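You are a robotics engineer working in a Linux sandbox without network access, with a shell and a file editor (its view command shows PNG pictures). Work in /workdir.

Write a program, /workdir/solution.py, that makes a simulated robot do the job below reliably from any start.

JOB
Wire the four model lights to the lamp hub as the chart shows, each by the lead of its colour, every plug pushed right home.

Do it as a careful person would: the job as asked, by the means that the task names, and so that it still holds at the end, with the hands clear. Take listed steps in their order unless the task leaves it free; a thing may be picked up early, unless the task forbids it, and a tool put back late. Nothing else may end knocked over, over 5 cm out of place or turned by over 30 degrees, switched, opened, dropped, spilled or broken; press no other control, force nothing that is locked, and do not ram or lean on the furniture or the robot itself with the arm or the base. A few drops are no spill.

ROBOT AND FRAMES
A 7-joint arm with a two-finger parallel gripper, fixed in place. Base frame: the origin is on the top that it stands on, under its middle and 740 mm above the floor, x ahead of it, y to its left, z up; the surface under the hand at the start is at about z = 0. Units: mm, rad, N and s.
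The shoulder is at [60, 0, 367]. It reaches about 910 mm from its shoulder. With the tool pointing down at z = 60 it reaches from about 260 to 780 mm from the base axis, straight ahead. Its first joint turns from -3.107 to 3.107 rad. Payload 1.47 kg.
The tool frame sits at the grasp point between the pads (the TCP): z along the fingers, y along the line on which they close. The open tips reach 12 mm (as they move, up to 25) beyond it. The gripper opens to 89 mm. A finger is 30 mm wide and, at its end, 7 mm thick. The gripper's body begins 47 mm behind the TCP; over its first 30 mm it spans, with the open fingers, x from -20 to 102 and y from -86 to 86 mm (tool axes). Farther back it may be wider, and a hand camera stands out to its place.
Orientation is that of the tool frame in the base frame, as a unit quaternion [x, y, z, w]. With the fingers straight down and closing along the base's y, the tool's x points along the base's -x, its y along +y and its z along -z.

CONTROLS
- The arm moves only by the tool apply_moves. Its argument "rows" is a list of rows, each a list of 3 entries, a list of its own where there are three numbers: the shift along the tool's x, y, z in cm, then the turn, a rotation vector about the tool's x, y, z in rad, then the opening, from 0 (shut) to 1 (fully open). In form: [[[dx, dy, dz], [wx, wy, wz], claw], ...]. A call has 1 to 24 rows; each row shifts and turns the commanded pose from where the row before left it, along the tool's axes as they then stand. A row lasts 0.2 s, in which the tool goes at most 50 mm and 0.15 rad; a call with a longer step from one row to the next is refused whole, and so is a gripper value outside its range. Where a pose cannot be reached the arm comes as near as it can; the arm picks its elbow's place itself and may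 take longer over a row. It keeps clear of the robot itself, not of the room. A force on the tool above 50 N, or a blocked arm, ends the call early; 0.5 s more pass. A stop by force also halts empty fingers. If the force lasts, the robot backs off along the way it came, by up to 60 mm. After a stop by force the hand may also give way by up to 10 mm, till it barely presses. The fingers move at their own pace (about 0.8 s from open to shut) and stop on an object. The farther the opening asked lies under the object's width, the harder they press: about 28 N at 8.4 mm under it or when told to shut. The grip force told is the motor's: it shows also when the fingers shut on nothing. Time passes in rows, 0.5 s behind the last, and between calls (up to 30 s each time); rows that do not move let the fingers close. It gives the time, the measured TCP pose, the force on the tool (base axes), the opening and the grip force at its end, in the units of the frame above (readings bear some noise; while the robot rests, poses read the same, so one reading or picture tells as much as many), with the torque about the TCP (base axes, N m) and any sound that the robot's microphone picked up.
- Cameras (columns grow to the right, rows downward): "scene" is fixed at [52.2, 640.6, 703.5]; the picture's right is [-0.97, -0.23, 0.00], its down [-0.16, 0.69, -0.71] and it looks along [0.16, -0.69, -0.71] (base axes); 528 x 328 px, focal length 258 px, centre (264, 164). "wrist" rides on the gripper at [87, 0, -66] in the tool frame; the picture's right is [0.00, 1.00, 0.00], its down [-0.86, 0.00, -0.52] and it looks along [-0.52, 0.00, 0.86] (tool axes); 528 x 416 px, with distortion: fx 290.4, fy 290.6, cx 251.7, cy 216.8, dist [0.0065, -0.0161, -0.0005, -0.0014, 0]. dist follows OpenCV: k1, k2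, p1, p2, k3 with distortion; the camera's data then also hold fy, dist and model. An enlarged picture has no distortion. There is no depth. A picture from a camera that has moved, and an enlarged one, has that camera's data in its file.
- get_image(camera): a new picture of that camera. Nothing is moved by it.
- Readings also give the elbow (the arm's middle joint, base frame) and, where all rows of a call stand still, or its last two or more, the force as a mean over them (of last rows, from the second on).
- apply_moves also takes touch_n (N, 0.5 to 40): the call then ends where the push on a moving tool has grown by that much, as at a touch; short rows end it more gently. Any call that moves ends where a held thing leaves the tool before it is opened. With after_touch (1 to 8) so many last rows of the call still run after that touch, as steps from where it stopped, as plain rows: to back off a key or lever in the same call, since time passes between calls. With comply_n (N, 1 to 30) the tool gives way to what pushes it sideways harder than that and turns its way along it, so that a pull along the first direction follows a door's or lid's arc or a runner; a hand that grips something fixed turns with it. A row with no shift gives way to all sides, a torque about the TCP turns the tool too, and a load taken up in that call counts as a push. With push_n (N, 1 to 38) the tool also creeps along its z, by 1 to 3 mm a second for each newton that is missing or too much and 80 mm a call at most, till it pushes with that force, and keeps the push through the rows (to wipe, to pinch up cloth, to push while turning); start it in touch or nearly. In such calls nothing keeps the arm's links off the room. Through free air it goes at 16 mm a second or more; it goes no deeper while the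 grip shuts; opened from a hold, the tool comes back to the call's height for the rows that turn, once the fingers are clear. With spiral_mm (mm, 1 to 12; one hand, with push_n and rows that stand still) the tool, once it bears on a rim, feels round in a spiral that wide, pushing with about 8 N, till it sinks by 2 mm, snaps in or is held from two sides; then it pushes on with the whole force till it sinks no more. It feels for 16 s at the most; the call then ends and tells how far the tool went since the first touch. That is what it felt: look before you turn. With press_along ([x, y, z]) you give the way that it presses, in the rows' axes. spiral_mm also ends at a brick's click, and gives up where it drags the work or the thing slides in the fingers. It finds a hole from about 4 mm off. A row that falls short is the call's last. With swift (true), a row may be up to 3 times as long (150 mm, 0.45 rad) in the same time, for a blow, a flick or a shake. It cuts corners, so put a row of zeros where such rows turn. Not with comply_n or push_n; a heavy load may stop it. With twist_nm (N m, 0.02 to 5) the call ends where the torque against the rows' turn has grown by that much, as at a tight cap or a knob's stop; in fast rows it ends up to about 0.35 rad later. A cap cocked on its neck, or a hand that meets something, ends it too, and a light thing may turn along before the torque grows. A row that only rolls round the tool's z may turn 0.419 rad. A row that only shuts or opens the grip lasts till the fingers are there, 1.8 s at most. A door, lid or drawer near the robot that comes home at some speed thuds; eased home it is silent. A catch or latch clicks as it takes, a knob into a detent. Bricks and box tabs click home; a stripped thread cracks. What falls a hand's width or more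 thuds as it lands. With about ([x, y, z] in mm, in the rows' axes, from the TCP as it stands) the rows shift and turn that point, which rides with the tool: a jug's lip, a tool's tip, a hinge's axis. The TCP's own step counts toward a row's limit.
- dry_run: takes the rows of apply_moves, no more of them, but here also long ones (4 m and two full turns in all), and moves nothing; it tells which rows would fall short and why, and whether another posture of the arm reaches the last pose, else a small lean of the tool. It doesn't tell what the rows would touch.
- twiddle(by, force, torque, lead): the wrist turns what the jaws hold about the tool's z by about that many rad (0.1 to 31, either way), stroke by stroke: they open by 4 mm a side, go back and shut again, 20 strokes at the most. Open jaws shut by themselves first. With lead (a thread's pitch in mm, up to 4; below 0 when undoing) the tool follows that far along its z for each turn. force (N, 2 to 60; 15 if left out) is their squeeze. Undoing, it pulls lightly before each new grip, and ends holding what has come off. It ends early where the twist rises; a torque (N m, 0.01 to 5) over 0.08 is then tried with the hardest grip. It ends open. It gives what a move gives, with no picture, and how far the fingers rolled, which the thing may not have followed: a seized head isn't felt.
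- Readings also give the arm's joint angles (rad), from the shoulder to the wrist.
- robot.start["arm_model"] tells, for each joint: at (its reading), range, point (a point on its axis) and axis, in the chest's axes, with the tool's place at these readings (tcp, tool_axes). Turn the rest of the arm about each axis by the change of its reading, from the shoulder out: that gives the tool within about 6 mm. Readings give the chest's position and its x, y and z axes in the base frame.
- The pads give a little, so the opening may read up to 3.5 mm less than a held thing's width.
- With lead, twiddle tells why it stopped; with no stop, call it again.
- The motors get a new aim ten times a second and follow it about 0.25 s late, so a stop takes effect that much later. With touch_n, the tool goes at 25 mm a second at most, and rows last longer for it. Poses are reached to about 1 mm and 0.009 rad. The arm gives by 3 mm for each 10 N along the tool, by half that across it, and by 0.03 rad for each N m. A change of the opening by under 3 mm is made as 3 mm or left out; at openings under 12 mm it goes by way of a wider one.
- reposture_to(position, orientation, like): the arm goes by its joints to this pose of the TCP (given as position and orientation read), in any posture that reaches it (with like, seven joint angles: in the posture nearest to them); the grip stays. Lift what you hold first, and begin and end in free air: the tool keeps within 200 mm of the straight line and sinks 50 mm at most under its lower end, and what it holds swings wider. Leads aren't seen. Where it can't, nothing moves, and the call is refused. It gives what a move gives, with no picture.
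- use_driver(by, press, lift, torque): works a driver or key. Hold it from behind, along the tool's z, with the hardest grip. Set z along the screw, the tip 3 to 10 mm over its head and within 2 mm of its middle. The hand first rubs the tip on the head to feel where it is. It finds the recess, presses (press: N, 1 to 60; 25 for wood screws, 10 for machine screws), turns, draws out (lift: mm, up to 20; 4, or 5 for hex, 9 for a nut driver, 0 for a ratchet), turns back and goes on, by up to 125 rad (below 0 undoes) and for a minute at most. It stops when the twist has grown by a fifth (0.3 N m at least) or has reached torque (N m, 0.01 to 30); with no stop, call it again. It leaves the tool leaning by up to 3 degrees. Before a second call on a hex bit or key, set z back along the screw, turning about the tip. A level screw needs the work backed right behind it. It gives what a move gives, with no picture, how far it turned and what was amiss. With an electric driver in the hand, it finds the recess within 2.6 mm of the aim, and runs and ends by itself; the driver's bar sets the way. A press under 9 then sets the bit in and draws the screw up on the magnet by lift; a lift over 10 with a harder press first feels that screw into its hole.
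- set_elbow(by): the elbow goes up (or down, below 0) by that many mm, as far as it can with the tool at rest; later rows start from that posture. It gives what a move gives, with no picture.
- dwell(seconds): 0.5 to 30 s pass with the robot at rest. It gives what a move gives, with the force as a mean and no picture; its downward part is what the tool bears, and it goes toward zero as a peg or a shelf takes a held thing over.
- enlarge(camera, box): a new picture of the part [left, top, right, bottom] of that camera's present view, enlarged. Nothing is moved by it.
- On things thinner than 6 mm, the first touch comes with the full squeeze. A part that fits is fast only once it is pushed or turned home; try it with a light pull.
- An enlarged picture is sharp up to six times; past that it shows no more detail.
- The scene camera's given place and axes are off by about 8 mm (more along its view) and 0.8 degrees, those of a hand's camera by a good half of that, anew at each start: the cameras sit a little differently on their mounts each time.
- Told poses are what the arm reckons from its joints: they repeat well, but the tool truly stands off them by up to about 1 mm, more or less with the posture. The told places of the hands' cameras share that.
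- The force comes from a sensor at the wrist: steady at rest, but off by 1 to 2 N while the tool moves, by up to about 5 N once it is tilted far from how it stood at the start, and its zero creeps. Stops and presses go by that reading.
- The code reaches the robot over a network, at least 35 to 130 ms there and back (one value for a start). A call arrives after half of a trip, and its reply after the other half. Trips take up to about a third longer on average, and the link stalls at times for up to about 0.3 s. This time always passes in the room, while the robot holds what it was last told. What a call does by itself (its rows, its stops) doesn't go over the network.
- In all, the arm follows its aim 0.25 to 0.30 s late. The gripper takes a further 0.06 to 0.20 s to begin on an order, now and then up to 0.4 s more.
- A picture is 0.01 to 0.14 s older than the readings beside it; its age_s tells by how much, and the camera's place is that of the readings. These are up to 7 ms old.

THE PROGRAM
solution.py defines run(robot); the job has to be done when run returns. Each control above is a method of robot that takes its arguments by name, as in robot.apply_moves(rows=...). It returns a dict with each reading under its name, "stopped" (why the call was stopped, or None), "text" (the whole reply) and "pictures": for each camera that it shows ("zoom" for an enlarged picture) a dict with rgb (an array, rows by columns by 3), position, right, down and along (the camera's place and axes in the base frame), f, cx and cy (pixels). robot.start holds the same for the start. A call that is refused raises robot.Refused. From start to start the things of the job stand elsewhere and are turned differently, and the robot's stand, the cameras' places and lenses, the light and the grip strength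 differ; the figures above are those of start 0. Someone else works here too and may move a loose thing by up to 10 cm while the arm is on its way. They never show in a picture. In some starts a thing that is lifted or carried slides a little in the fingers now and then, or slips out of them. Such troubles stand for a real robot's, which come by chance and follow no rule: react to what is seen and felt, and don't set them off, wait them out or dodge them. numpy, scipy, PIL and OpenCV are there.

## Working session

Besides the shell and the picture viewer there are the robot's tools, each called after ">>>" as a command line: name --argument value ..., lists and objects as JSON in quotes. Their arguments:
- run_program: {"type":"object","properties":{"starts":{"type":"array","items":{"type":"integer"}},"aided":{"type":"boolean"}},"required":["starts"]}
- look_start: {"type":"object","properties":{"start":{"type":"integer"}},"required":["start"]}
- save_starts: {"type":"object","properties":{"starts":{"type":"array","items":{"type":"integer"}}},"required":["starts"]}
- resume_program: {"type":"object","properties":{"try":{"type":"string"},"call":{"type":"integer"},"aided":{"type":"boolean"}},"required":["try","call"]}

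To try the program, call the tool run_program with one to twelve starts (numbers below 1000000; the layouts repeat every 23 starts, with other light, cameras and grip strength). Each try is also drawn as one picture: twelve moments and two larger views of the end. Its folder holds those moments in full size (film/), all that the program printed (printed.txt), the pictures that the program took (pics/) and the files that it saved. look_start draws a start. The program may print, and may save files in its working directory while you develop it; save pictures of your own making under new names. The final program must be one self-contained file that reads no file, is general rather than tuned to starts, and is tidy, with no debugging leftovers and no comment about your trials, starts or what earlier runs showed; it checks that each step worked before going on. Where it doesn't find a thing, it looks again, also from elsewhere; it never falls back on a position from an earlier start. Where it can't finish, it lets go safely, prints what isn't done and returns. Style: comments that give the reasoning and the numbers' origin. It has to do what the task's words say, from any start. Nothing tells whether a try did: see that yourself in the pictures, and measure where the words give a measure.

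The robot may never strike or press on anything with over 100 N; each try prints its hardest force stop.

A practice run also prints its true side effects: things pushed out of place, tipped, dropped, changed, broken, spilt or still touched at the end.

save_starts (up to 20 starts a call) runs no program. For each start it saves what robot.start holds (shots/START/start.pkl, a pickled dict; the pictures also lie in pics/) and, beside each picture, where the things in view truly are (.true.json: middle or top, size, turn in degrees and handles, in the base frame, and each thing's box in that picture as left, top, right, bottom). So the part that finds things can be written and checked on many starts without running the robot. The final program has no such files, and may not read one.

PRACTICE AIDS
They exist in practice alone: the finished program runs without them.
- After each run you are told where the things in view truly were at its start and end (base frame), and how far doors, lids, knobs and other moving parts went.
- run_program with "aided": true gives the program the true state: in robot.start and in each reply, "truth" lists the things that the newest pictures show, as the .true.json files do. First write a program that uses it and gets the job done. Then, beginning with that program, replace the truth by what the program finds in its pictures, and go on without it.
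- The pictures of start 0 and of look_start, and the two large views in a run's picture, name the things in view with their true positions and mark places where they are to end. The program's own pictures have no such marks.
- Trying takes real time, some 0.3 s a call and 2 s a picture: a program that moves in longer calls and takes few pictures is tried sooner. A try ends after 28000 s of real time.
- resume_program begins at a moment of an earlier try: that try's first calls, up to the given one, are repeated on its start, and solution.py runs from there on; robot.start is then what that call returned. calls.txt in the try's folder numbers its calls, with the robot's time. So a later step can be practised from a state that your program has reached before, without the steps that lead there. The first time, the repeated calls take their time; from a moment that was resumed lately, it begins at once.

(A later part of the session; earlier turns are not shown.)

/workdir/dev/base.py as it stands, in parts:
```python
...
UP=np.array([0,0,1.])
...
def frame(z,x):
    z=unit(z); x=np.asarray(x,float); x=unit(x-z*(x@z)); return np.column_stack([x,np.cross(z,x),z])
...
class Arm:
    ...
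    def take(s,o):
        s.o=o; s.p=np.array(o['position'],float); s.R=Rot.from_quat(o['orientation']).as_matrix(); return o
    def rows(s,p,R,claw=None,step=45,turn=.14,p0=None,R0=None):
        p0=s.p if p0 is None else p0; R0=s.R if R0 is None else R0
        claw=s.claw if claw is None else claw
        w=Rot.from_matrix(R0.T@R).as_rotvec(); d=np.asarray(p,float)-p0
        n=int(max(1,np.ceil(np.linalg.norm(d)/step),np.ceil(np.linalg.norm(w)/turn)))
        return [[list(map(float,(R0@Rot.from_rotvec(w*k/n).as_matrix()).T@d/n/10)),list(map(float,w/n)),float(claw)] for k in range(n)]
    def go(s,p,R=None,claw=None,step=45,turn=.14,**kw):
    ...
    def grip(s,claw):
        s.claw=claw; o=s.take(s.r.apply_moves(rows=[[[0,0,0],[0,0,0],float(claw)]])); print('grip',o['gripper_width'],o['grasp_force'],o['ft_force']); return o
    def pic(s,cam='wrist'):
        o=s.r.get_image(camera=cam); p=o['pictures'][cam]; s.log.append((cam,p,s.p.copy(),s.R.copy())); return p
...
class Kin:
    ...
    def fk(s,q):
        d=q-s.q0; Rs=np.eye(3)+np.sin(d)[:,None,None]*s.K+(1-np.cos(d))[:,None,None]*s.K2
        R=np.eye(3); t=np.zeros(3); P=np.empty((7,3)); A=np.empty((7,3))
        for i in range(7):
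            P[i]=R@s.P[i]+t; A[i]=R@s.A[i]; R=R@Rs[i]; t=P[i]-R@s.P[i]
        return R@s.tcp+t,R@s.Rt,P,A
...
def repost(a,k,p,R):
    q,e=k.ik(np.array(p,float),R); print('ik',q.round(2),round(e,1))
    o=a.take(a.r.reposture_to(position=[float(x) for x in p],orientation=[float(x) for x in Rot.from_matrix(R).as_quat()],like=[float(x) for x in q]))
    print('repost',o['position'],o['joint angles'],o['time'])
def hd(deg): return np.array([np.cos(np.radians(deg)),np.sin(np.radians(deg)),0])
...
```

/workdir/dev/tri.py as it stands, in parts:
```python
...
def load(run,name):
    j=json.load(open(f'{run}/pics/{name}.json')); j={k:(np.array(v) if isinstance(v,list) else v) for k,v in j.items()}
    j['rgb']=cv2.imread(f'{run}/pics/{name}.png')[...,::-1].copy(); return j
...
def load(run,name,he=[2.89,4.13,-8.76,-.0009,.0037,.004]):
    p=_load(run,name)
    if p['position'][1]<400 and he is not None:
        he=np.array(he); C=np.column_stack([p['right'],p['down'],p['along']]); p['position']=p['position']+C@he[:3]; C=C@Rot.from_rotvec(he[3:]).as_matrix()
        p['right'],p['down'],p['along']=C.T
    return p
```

View /workdir/v/a.png

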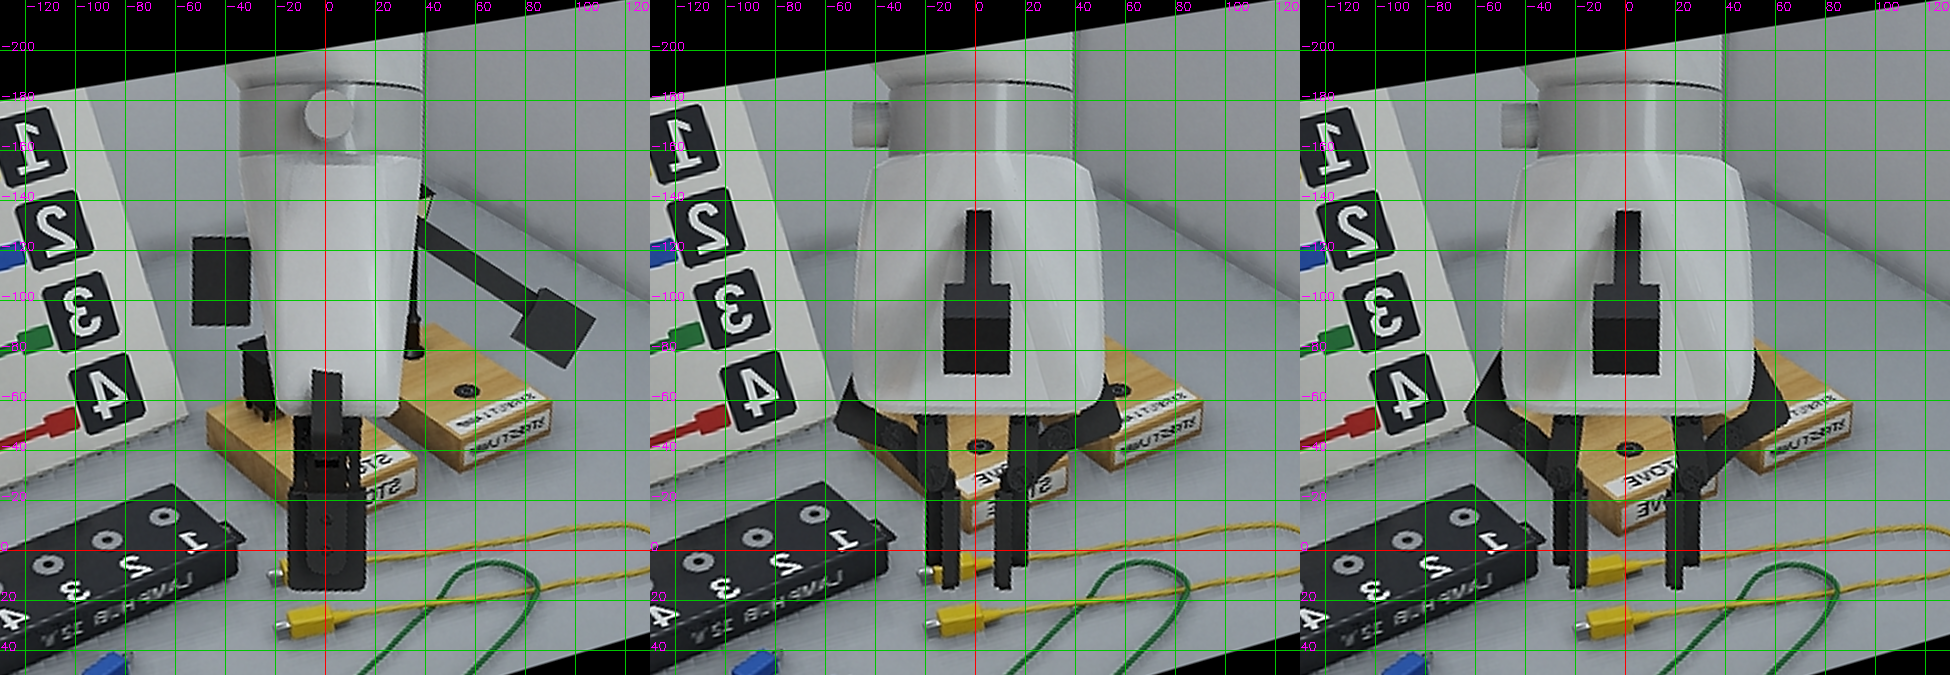

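```bash
cd /workdir; cat > dev/e1.py <<'E'
def tf(yaw,tilt):
    t=np.radians(tilt); d=hd(yaw); return frame(-UP*np.cos(t)+d*np.sin(t),d*np.cos(t)+UP*np.sin(t))
def run(robot):
    a=Arm(robot); k=Kin(robot.start)
    a.go([450,100,400]); a.grip(.2)
    seqs=[]
    def seq(way):
        p,y,t=way[0]; repost(a,k,p,tf(y,t)); robot.dwell(seconds=.5); L=[]
        for (p0,y0,t0),(p1,y1,t1) in zip(way,way[1:]):
            n=int(max(1,np.ceil(abs(y1-y0)/30),np.ceil(abs(t1-t0)/20)))
            for i in range(1,n+1):
                f=i/n; p=np.array(p0)*(1-f)+np.array(p1)*f; R=tf(y0+(y1-y0)*f,t0+(t1-t0)*f)
                q0=a.o['joint angles']; pa,Ra=a.p,a.R
                a.take(robot.apply_moves(rows=a.rows(p,R))); L.append((np.array(q0),pa,Ra,p,R,np.array(a.o['joint angles']),a.p,a.R,(y0+(y1-y0)*f,t0+(t1-t0)*f)))
        seqs.append(L)
    Z=70
    seq([([550,100,200],-150,0),([550,100,Z],-150,0),([520,60,Z],-70,0),([520,60,Z],-70,60),([520,60,Z+100],-70,60),([520,60,Z+100],-70,0),([520,60,Z+100],90,0),([480,-50,Z+100],90,-30)])
    seq([([400,100,200],0,0),([400,100,Z],0,0),([450,60,Z],-40,0),([450,60,Z],-40,60),([450,60,Z+100],-40,60),([450,60,Z+100],-40,0),([450,60,Z+100],120,0),([700,-50,Z+100],140,-30)])
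    seq([([500,100,200],0,0),([560,100,Z],0,0),([560,100,Z],0,60),([560,100,Z+100],0,60),([520,100,Z+100],0,0),([450,60,Z+100],45,0),([240,-80,Z+130],45,-30)])
    seq([([450,100,200],-90,0),([450,60,Z],-90,0),([450,60,Z],-90,60),([450,60,Z+100],-90,60),([450,60,Z+100],-90,0),([450,60,Z+100],0,0)])
    pickle.dump(seqs,open('seqs.pkl','wb'))
E
cat dev/base.py dev/e1.py > solution.py
```

```text
(no output)
```

>>> run_program --starts '[0]'

```text
start 0: the program ran to its end; ended at 102 s after 70 calls; force stops 0; side effects: none; picture: runs/010_start0/film.png
truly, at the start (base frame, mm): blue lead middle [315.0, -18.0, 2.0]; blue plug middle [449.0, -30.0, 7.0], turned 145.0 degrees; blue plug middle [429.0, -74.0, 7.0], turned 67.0 degrees; red lead middle [255.0, 64.0, 2.0]; red plug middle [387.0, 89.0, 7.0], turned 8.0 degrees; red plug middle [380.0, 41.0, 7.0], turned -99.0 degrees; yellow lead middle [683.0, -18.0, 3.0]; yellow plug middle [550.0, -43.0, 7.0], turned -162.0 degrees; yellow plug middle [575.0, -85.0, 7.0], turned 48.0 degrees; green lead middle [592.0, 18.0, 3.0]; green plug middle [474.0, 83.0, 7.0], turned -115.0 degrees; green plug middle [466.0, 36.0, 7.0], turned -71.0 degrees; wiring chart middle [401.0, -367.0, 133.0], turned -180.0 degrees
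truly, at the end (base frame, mm): blue lead middle [315.0, -18.0, 2.0]; blue plug middle [449.0, -30.0, 7.0], turned 145.0 degrees; blue plug middle [429.0, -74.0, 7.0], turned 67.0 degrees; red lead middle [255.0, 64.0, 2.0]; red plug middle [387.0, 89.0, 7.0], turned 8.0 degrees; red plug middle [380.0, 41.0, 7.0], turned -99.0 degrees; yellow lead middle [683.0, -18.0, 3.0]; yellow plug middle [550.0, -43.0, 7.0], turned -162.0 degrees; yellow plug middle [575.0, -85.0, 7.0], turned 48.0 degrees; green lead middle [592.0, 18.0, 3.0]; green plug middle [474.0, 83.0, 7.0], turned -115.0 degrees; green plug middle [466.0, 36.0, 7.0], turned -71.0 degrees; wiring chart middle [401.0, -367.0, 133.0], turned -180.0 degrees
go [450 100 400] err [ 0.5  0.8 -0.1] 0.003 F [0.1, 0.0, 0.0] w 88.8 q [-1.447, -1.089, 1.033, 2.012, 0.89, 1.784, 2.613] t 2.0 []
grip 18.0 0.0 [0.1, 0.2, 0.1]
ik [ 0.2   0.27 -0.    2.09  0.    0.78  2.82] 0.0
repost [549.8, 99.8, 199.6] [0.218, 0.269, -0.017, 2.094, 0.007, 0.782, 2.812] 6.5
ik [ 0.29 -0.17 -0.    2.63  0.    0.68  0.29] 0.0
repost [399.8, 100.1, 200.2] [0.272, -0.169, 0.016, 2.632, -0.002, 0.679, 0.288] 35.5
ik [ 0.22  0.13 -0.    2.29  0.    0.73  0.22] 0.0
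repost [500.0, 99.4, 199.9] [0.241, 0.129, -0.019, 2.285, 0.009, 0.73, 0.218] 66.6
ik [ 0.25 -0.01 -0.    2.46  0.    0.69  1.82] 0.0
repost [450.2, 100.8, 200.4] [0.288, -0.012, -0.037, 2.459, 0.002, 0.698, 1.82] 86.3
```

```bash
cd /workdir; cat > dev/t4.py <<'E'
import sys,glob; sys.path.insert(0,'dev')
from base import *
np.set_printoptions(precision=2,suppress=True,linewidth=170)
seqs=pickle.load(open(sorted(glob.glob('runs/*_start0/seqs.pkl'))[-1],'rb'))
k=Kin(pickle.load(open('shots/0/start.pkl','rb')))
def sim(q,pa,Ra,p,R,W=np.ones(7)):
    q=q.copy(); w=Rot.from_matrix(Ra.T@R).as_rotvec()
    for f in np.r_[np.linspace(0,1,20),1,1]:
        pp=pa+(p-pa)*f; RR=Ra@Rot.from_rotvec(w*f).as_matrix()
        t,Rq,P,A=k.fk(q); e=np.r_[(pp-t)/300,Rot.from_matrix(RR@Rq.T).as_rotvec()]
        J=np.vstack([np.cross(A,t-P).T/300,A.T]); q+=W*(J.T@np.linalg.solve((J*W)@J.T+1e-5*np.eye(6),e))
    return q
for L in seqs:
    qs=L[0][0]
    for q0,pa,Ra,p,R,q1,pm,Rm,yt in L:
        qs=sim(qs,pa,Ra,pm,Rm)
        print(np.round(yt),p,q1,'step',sim(q0,pa,Ra,pm,Rm)-q1,'cum %.2f'%np.abs(qs-q1).max(),'err %.1f'%np.linalg.norm(pm-p))
    print()
E
python3 dev/t4.py
```

```text
[-150.    0.] [550. 100.  70.] [ 0.23  0.56 -0.02  2.11  0.03  0.47  2.8 ] step [-0.01  0.    0.01 -0.   -0.01  0.    0.01] cum 0.01 err 1.2
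[-123.    0.] [540.    86.67  70.  ] [ 0.12  0.53  0.05  2.17 -0.07  0.44  2.39] step [-0.01  0.    0.01 -0.   -0.01  0.    0.01] cum 0.02 err 0.4
[-97.   0.] [530.    73.33  70.  ] [-0.02  0.51  0.16  2.21 -0.2   0.42  1.98] step [ 0.01 -0.   -0.01  0.    0.01 -0.   -0.01] cum 0.01 err 1.0
[-70.   0.] [520.  60.  70.] [-0.14  0.5   0.24  2.24 -0.28  0.43  1.56] step [-0.01  0.    0.01 -0.   -0.01  0.    0.01] cum 0.02 err 0.9
[-70.  20.] [520.  60.  70.] [ 0.29  0.5  -0.09  2.24 -0.74  0.46  2.12] step [ 0.02  0.   -0.02  0.    0.02 -0.01 -0.01] cum 0.00 err 1.8
[-70.  40.] [520.  60.  70.] [ 0.58  0.58 -0.23  2.18 -1.    0.69  2.49] step [-0.01 -0.    0.01  0.   -0.    0.    0.  ] cum 0.00 err 1.3
[-70.  60.] [520.  60.  70.] [ 0.78  0.76 -0.27  2.05 -1.06  1.    2.69] step [-0. -0.  0.  0. -0.  0.  0.] cum 0.01 err 1.6
[-70.  60.] [520.  60. 170.] [ 0.81  0.48 -0.29  2.15 -1.04  1.12  2.53] step [-0. -0.  0. -0. -0.  0. -0.] cum 0.01 err 1.5
[-70.  40.] [520.  60. 170.] [ 0.65  0.33 -0.26  2.23 -0.87  0.86  2.29] step [ 0.  0. -0. -0.  0. -0. -0.] cum 0.01 err 1.6
[-70.  20.] [520.  60. 170.] [ 0.45  0.23 -0.21  2.29 -0.51  0.65  1.88] step [ 0. -0. -0. -0. -0.  0.  0.] cum 0.00 err 0.6
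[-70.   0.] [520.  60. 170.] [ 0.22  0.23 -0.09  2.25  0.04  0.66  1.32] step [ 0. -0. -0.  0.  0.  0. -0.] cum 0.00 err 0.5
[-43.   0.] [520.  60. 170.] [ 0.17  0.23 -0.04  2.25  0.02  0.66  0.88] step [-0. -0.  0.  0.  0.  0. -0.] cum 0.00 err 0.4
[-17.   0.] [520.  60. 170.] [ 0.11  0.23  0.02  2.25 -0.01  0.66  0.42] step [-0.  0.  0.  0.  0. -0. -0.] cum 0.00 err 0.6
[10.  0.] [520.  60. 170.] [ 0.06  0.23  0.07  2.26 -0.03  0.65 -0.02] step [-0. -0. -0.  0. -0.  0. -0.] cum 0.00 err 0.5
[37.  0.] [520.  60. 170.] [-0.    0.23  0.13  2.26 -0.05  0.65 -0.47] step [-0.  0.  0.  0.  0. -0. -0.] cum 0.00 err 0.4
[63.  0.] [520.  60. 170.] [-0.06  0.23  0.19  2.25 -0.07  0.66 -0.93] step [-0.  0.  0. -0. -0. -0.  0.] cum 0.00 err 0.7
[90.  0.] [520.  60. 170.] [-0.12  0.23  0.25  2.26 -0.09  0.66 -1.38] step [ 0. -0. -0. -0. -0.  0. -0.] cum 0.00 err 1.1
[ 90. -15.] [500.   5. 170.] [-0.04  0.19  0.14  2.31 -0.43  0.72 -1.12] step [-0.  0.  0. -0.  0.  0. -0.] cum 0.01 err 0.5
[ 90. -30.] [480. -50. 170.] [ 0.02  0.18  0.07  2.36 -0.78  0.82 -0.87] step [-0.  0.  0. -0. -0.  0. -0.] cum 0.01 err 0.4

[0. 0.] [400. 100.  70.] [0.27 0.27 0.02 2.65 0.01 0.22 0.28] step [ 0.    0.   -0.   -0.    0.01  0.   -0.  ] cum 0.01 err 0.5
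[-20.   0.] [425.  80.  70.] [ 0.3   0.31 -0.07  2.58  0.07  0.25  0.51] step [-0.  0. -0. -0.  0.  0. -0.] cum 0.00 err 0.5
[-40.   0.] [450.  60.  70.] [ 0.31  0.35 -0.13  2.51  0.16  0.28  0.73] step [ 0.  0. -0. -0. -0.  0.  0.] cum 0.00 err 0.7
[-40.  20.] [450.  60.  70.] [ 1.04  0.48 -0.73  2.67 -0.08 -0.06  1.18] step [ 0.    0.    0.01 -0.    0.04  0.   -0.03] cum 0.04 err 0.7
[-40.  40.] [450.  60.  70.] [ 1.57  0.89 -0.92  2.71  0.16 -0.21  1.41] step [-0. -0. -0.  0.  0. -0. -0.] cum 0.04 err 0.7
[-40.  60.] [450.  60.  70.] [ 1.92  1.33 -0.88  2.65  0.4  -0.09  1.66] step [-0.   -0.   -0.    0.   -0.01 -0.    0.01] cum 0.03 err 1.7
[-40.  60.] [450.  60. 170.] [ 2.05  0.97 -1.43  2.74 -0.93  0.1   2.4 ] step [ 0.07  0.17  0.23  0.07  1.26 -0.08 -0.94] cum 1.29 err 0.5
[-40.  40.] [450.  60. 170.] [ 1.94  0.47 -1.59  2.72 -0.95  0.18  2.04] step [-0.   -0.    0.   -0.   -0.01  0.    0.01] cum 1.19 err 0.5
[-40.  20.] [450.  60. 170.] [ 2.19  0.08 -1.98  2.67 -0.62  0.35  1.49] step [-0.02  0.    0.01 -0.    0.   -0.   -0.  ] cum 0.79 err 0.3
[-40.   0.] [450.  60. 170.] [ 2.23 -0.07 -2.09  2.52 -0.11  0.59  0.93] step [ 0.01 -0.   -0.01 -0.   -0.    0.   -0.  ] cum 0.78 err 0.1
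[-13.   0.] [450.  60. 170.] [ 2.24 -0.08 -2.09  2.51 -0.12  0.6   0.48] step [-0.05 -0.01  0.05 -0.   -0.02  0.    0.01] cum 0.88 err 1.1
[13.  0.] [450.  60. 170.] [ 2.14 -0.09 -2.    2.51 -0.14  0.59  0.02] step [ 0.04  0.01 -0.04  0.    0.02 -0.   -0.01] cum 0.85 err 0.9
[40.  0.] [450.  60. 170.] [ 2.12 -0.1  -1.98  2.51 -0.16  0.6  -0.43] step [-0.04 -0.01  0.04 -0.   -0.02  0.    0.01] cum 0.88 err 0.9
[67.  0.] [450.  60. 170.] [ 2.05 -0.12 -1.91  2.51 -0.2   0.6  -0.86] step [ 0.  0. -0. -0. -0.  0.  0.] cum 0.86 err 0.5
[93.  0.] [450.  60. 170.] [ 1.96 -0.16 -1.83  2.5  -0.27  0.61 -1.27] step [-0. -0.  0. -0. -0.  0. -0.] cum 0.83 err 0.6
[120.   0.] [450.  60. 170.] [ 1.87 -0.24 -1.75  2.5  -0.39  0.64 -1.66] step [ 0. -0. -0. -0. -0.  0.  0.] cum 0.78 err 0.8
[130. -15.] [575.   5. 170.] [ 2.37 -0.48 -2.26  2.14 -0.92  0.74 -1.52] step [-0.01 -0.    0.01 -0.   -0.01 -0.    0.  ] cum 1.47 err 1.5
[140. -30.] [700. -50. 170.] [ 2.56 -0.7  -2.47  1.79 -1.31  0.71 -1.55] step [ 0. -0. -0. -0. -0.  0.  0.] cum 1.91 err 1.4

[0. 0.] [560. 100.  70.] [ 0.22  0.58 -0.02  2.07  0.01  0.48  0.18] step [ 0.  0. -0. -0.  0. -0. -0.] cum 0.00 err 1.0
[ 0. 20.] [560. 100.  70.] [ 0.4   0.55 -0.18  2.35 -0.05 -0.08  0.31] step [-0.    0.    0.    0.    0.01 -0.   -0.01] cum 0.01 err 0.7
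[ 0. 40.] [560. 100.  70.] [ 0.61  0.73 -0.32  2.47  0.1  -0.69  0.34] step [-0.01 -0.    0.    0.    0.    0.   -0.  ] cum 0.01 err 0.4
[ 0. 60.] [560. 100.  70.] [ 0.7   1.05 -0.33  2.41  0.3  -1.2   0.41] step [-0.03 -0.01  0.02 -0.    0.   -0.01 -0.03] cum 0.04 err 0.3
[ 0. 60.] [560. 100. 170.] [ 0.75  0.66 -0.4   2.61  0.27 -1.05  0.3 ] step [ 0.01  0.   -0.01  0.   -0.01  0.    0.01] cum 0.04 err 0.6
[ 0. 40.] [546.67 100.   170.  ] [ 0.77  0.35 -0.45  2.63  0.22 -0.47  0.16] step [ 0.    0.   -0.01  0.   -0.01 -0.    0.01] cum 0.03 err 0.9
[ 0. 20.] [533.33 100.   170.  ] [ 0.96  0.24 -0.68  2.48  0.27  0.15  0.06] step [-0.03 -0.    0.02  0.   -0.04 -0.    0.03] cum 0.00 err 1.3
[0. 0.] [520. 100. 170.] [ 0.84  0.31 -0.64  2.22  0.3   0.7  -0.  ] step [ 0.01  0.   -0.01  0.    0.01  0.   -0.01] cum 0.01 err 1.1
[22.  0.] [485.  80. 170.] [ 0.81  0.17 -0.62  2.38  0.17  0.62 -0.33] step [ 0.01  0.   -0.01 -0.    0.01  0.   -0.  ] cum 0.03 err 0.8
[45.  0.] [450.  60. 170.] [ 0.77  0.04 -0.62  2.52  0.04  0.59 -0.67] step [ 0.01 -0.   -0.01  0.   -0.   -0.   -0.  ] cum 0.04 err 0.7
[ 45. -15.] [345. -10. 185.] [ 0.66 -0.26 -0.6   2.69 -0.39  0.91 -0.41] step [ 0.01  0.   -0.01 -0.   -0.    0.   -0.  ] cum 0.05 err 0.2
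[ 45. -30.] [240. -80. 200.] [ 0.5  -0.53 -0.54  2.86 -0.63  1.26 -0.35] step [-0.01  0.    0.01  0.    0.   -0.   -0.01] cum 0.02 err 0.3

[-90.   0.] [450.  60.  70.] [ 0.21  0.35 -0.05  2.51  0.05  0.28  1.68] step [-0. -0.  0. -0. -0.  0.  0.] cum 0.00 err 1.7
[-90.  20.] [450.  60.  70.] [ 0.68  0.43 -0.4   2.42 -0.39  0.46  2.25] step [ 0.03  0.   -0.03  0.01  0.03 -0.01 -0.02] cum 0.03 err 0.6
[-90.  40.] [450.  60.  70.] [ 0.91  0.59 -0.47  2.26 -0.52  0.76  2.49] step [-0. -0.  0. -0. -0.  0.  0.] cum 0.03 err 0.8
[-90.  60.] [450.  60.  70.] [ 1.04  0.82 -0.48  2.05 -0.54  1.07  2.6 ] step [-0.  0.  0.  0. -0. -0. -0.] cum 0.03 err 1.2
[-90.  60.] [450.  60. 170.] [ 1.11  0.55 -0.56  2.13 -0.6   1.24  2.52] step [-0. -0.  0.  0. -0. -0. -0.] cum 0.03 err 0.8
[-90.  40.] [450.  60. 170.] [ 1.02  0.31 -0.57  2.29 -0.56  1.    2.41] step [ 0.01  0.   -0.    0.    0.   -0.    0.  ] cum 0.04 err 1.0
[-90.  20.] [450.  60. 170.] [ 0.88  0.13 -0.59  2.43 -0.39  0.75  2.17] step [ 0.01 -0.   -0.01  0.    0.   -0.   -0.  ] cum 0.05 err 0.7
[-90.   0.] [450.  60. 170.] [ 0.75  0.05 -0.59  2.51  0.04  0.6   1.7 ] step [ 0.01  0.   -0.01  0.    0.   -0.   -0.  ] cum 0.06 err 0.7
[-60.   0.] [450.  60. 170.] [ 0.71  0.04 -0.56  2.52  0.04  0.59  1.17] step [ 0.01  0.   -0.01 -0.    0.    0.    0.  ] cum 0.07 err 0.3
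[-30.   0.] [450.  60. 170.] [ 0.68  0.04 -0.53  2.51  0.04  0.59  0.64] step [ 0.01  0.   -0.01  0.    0.   -0.   -0.01] cum 0.08 err 0.6
[0. 0.] [450.  60. 170.] [ 0.65  0.04 -0.5   2.51  0.04  0.59  0.12] step [ 0.01 -0.   -0.01  0.   -0.   -0.    0.  ] cum 0.09 err 0.5
```

```bash
cd /workdir; cat > dev/e1.py <<'E'
def tf(yaw,tilt):
    t=np.radians(tilt); d=hd(yaw); return frame(-UP*np.cos(t)+d*np.sin(t),d*np.cos(t)+UP*np.sin(t))
def run(robot):
    a=Arm(robot); k=Kin(robot.start)
    a.go([a.p[0],a.p[1],420])
    for az in (10,45):
        R=tf(az-90,31); eye=hd(az)*490+hd(az+90)*20+UP*600
        repost(a,k,eye-R@[87,0,-66],R); robot.dwell(seconds=.5); a.pic()
    a.pic('scene')
E
cat dev/base.py dev/e1.py > solution.py
```

```text
(no output)
```

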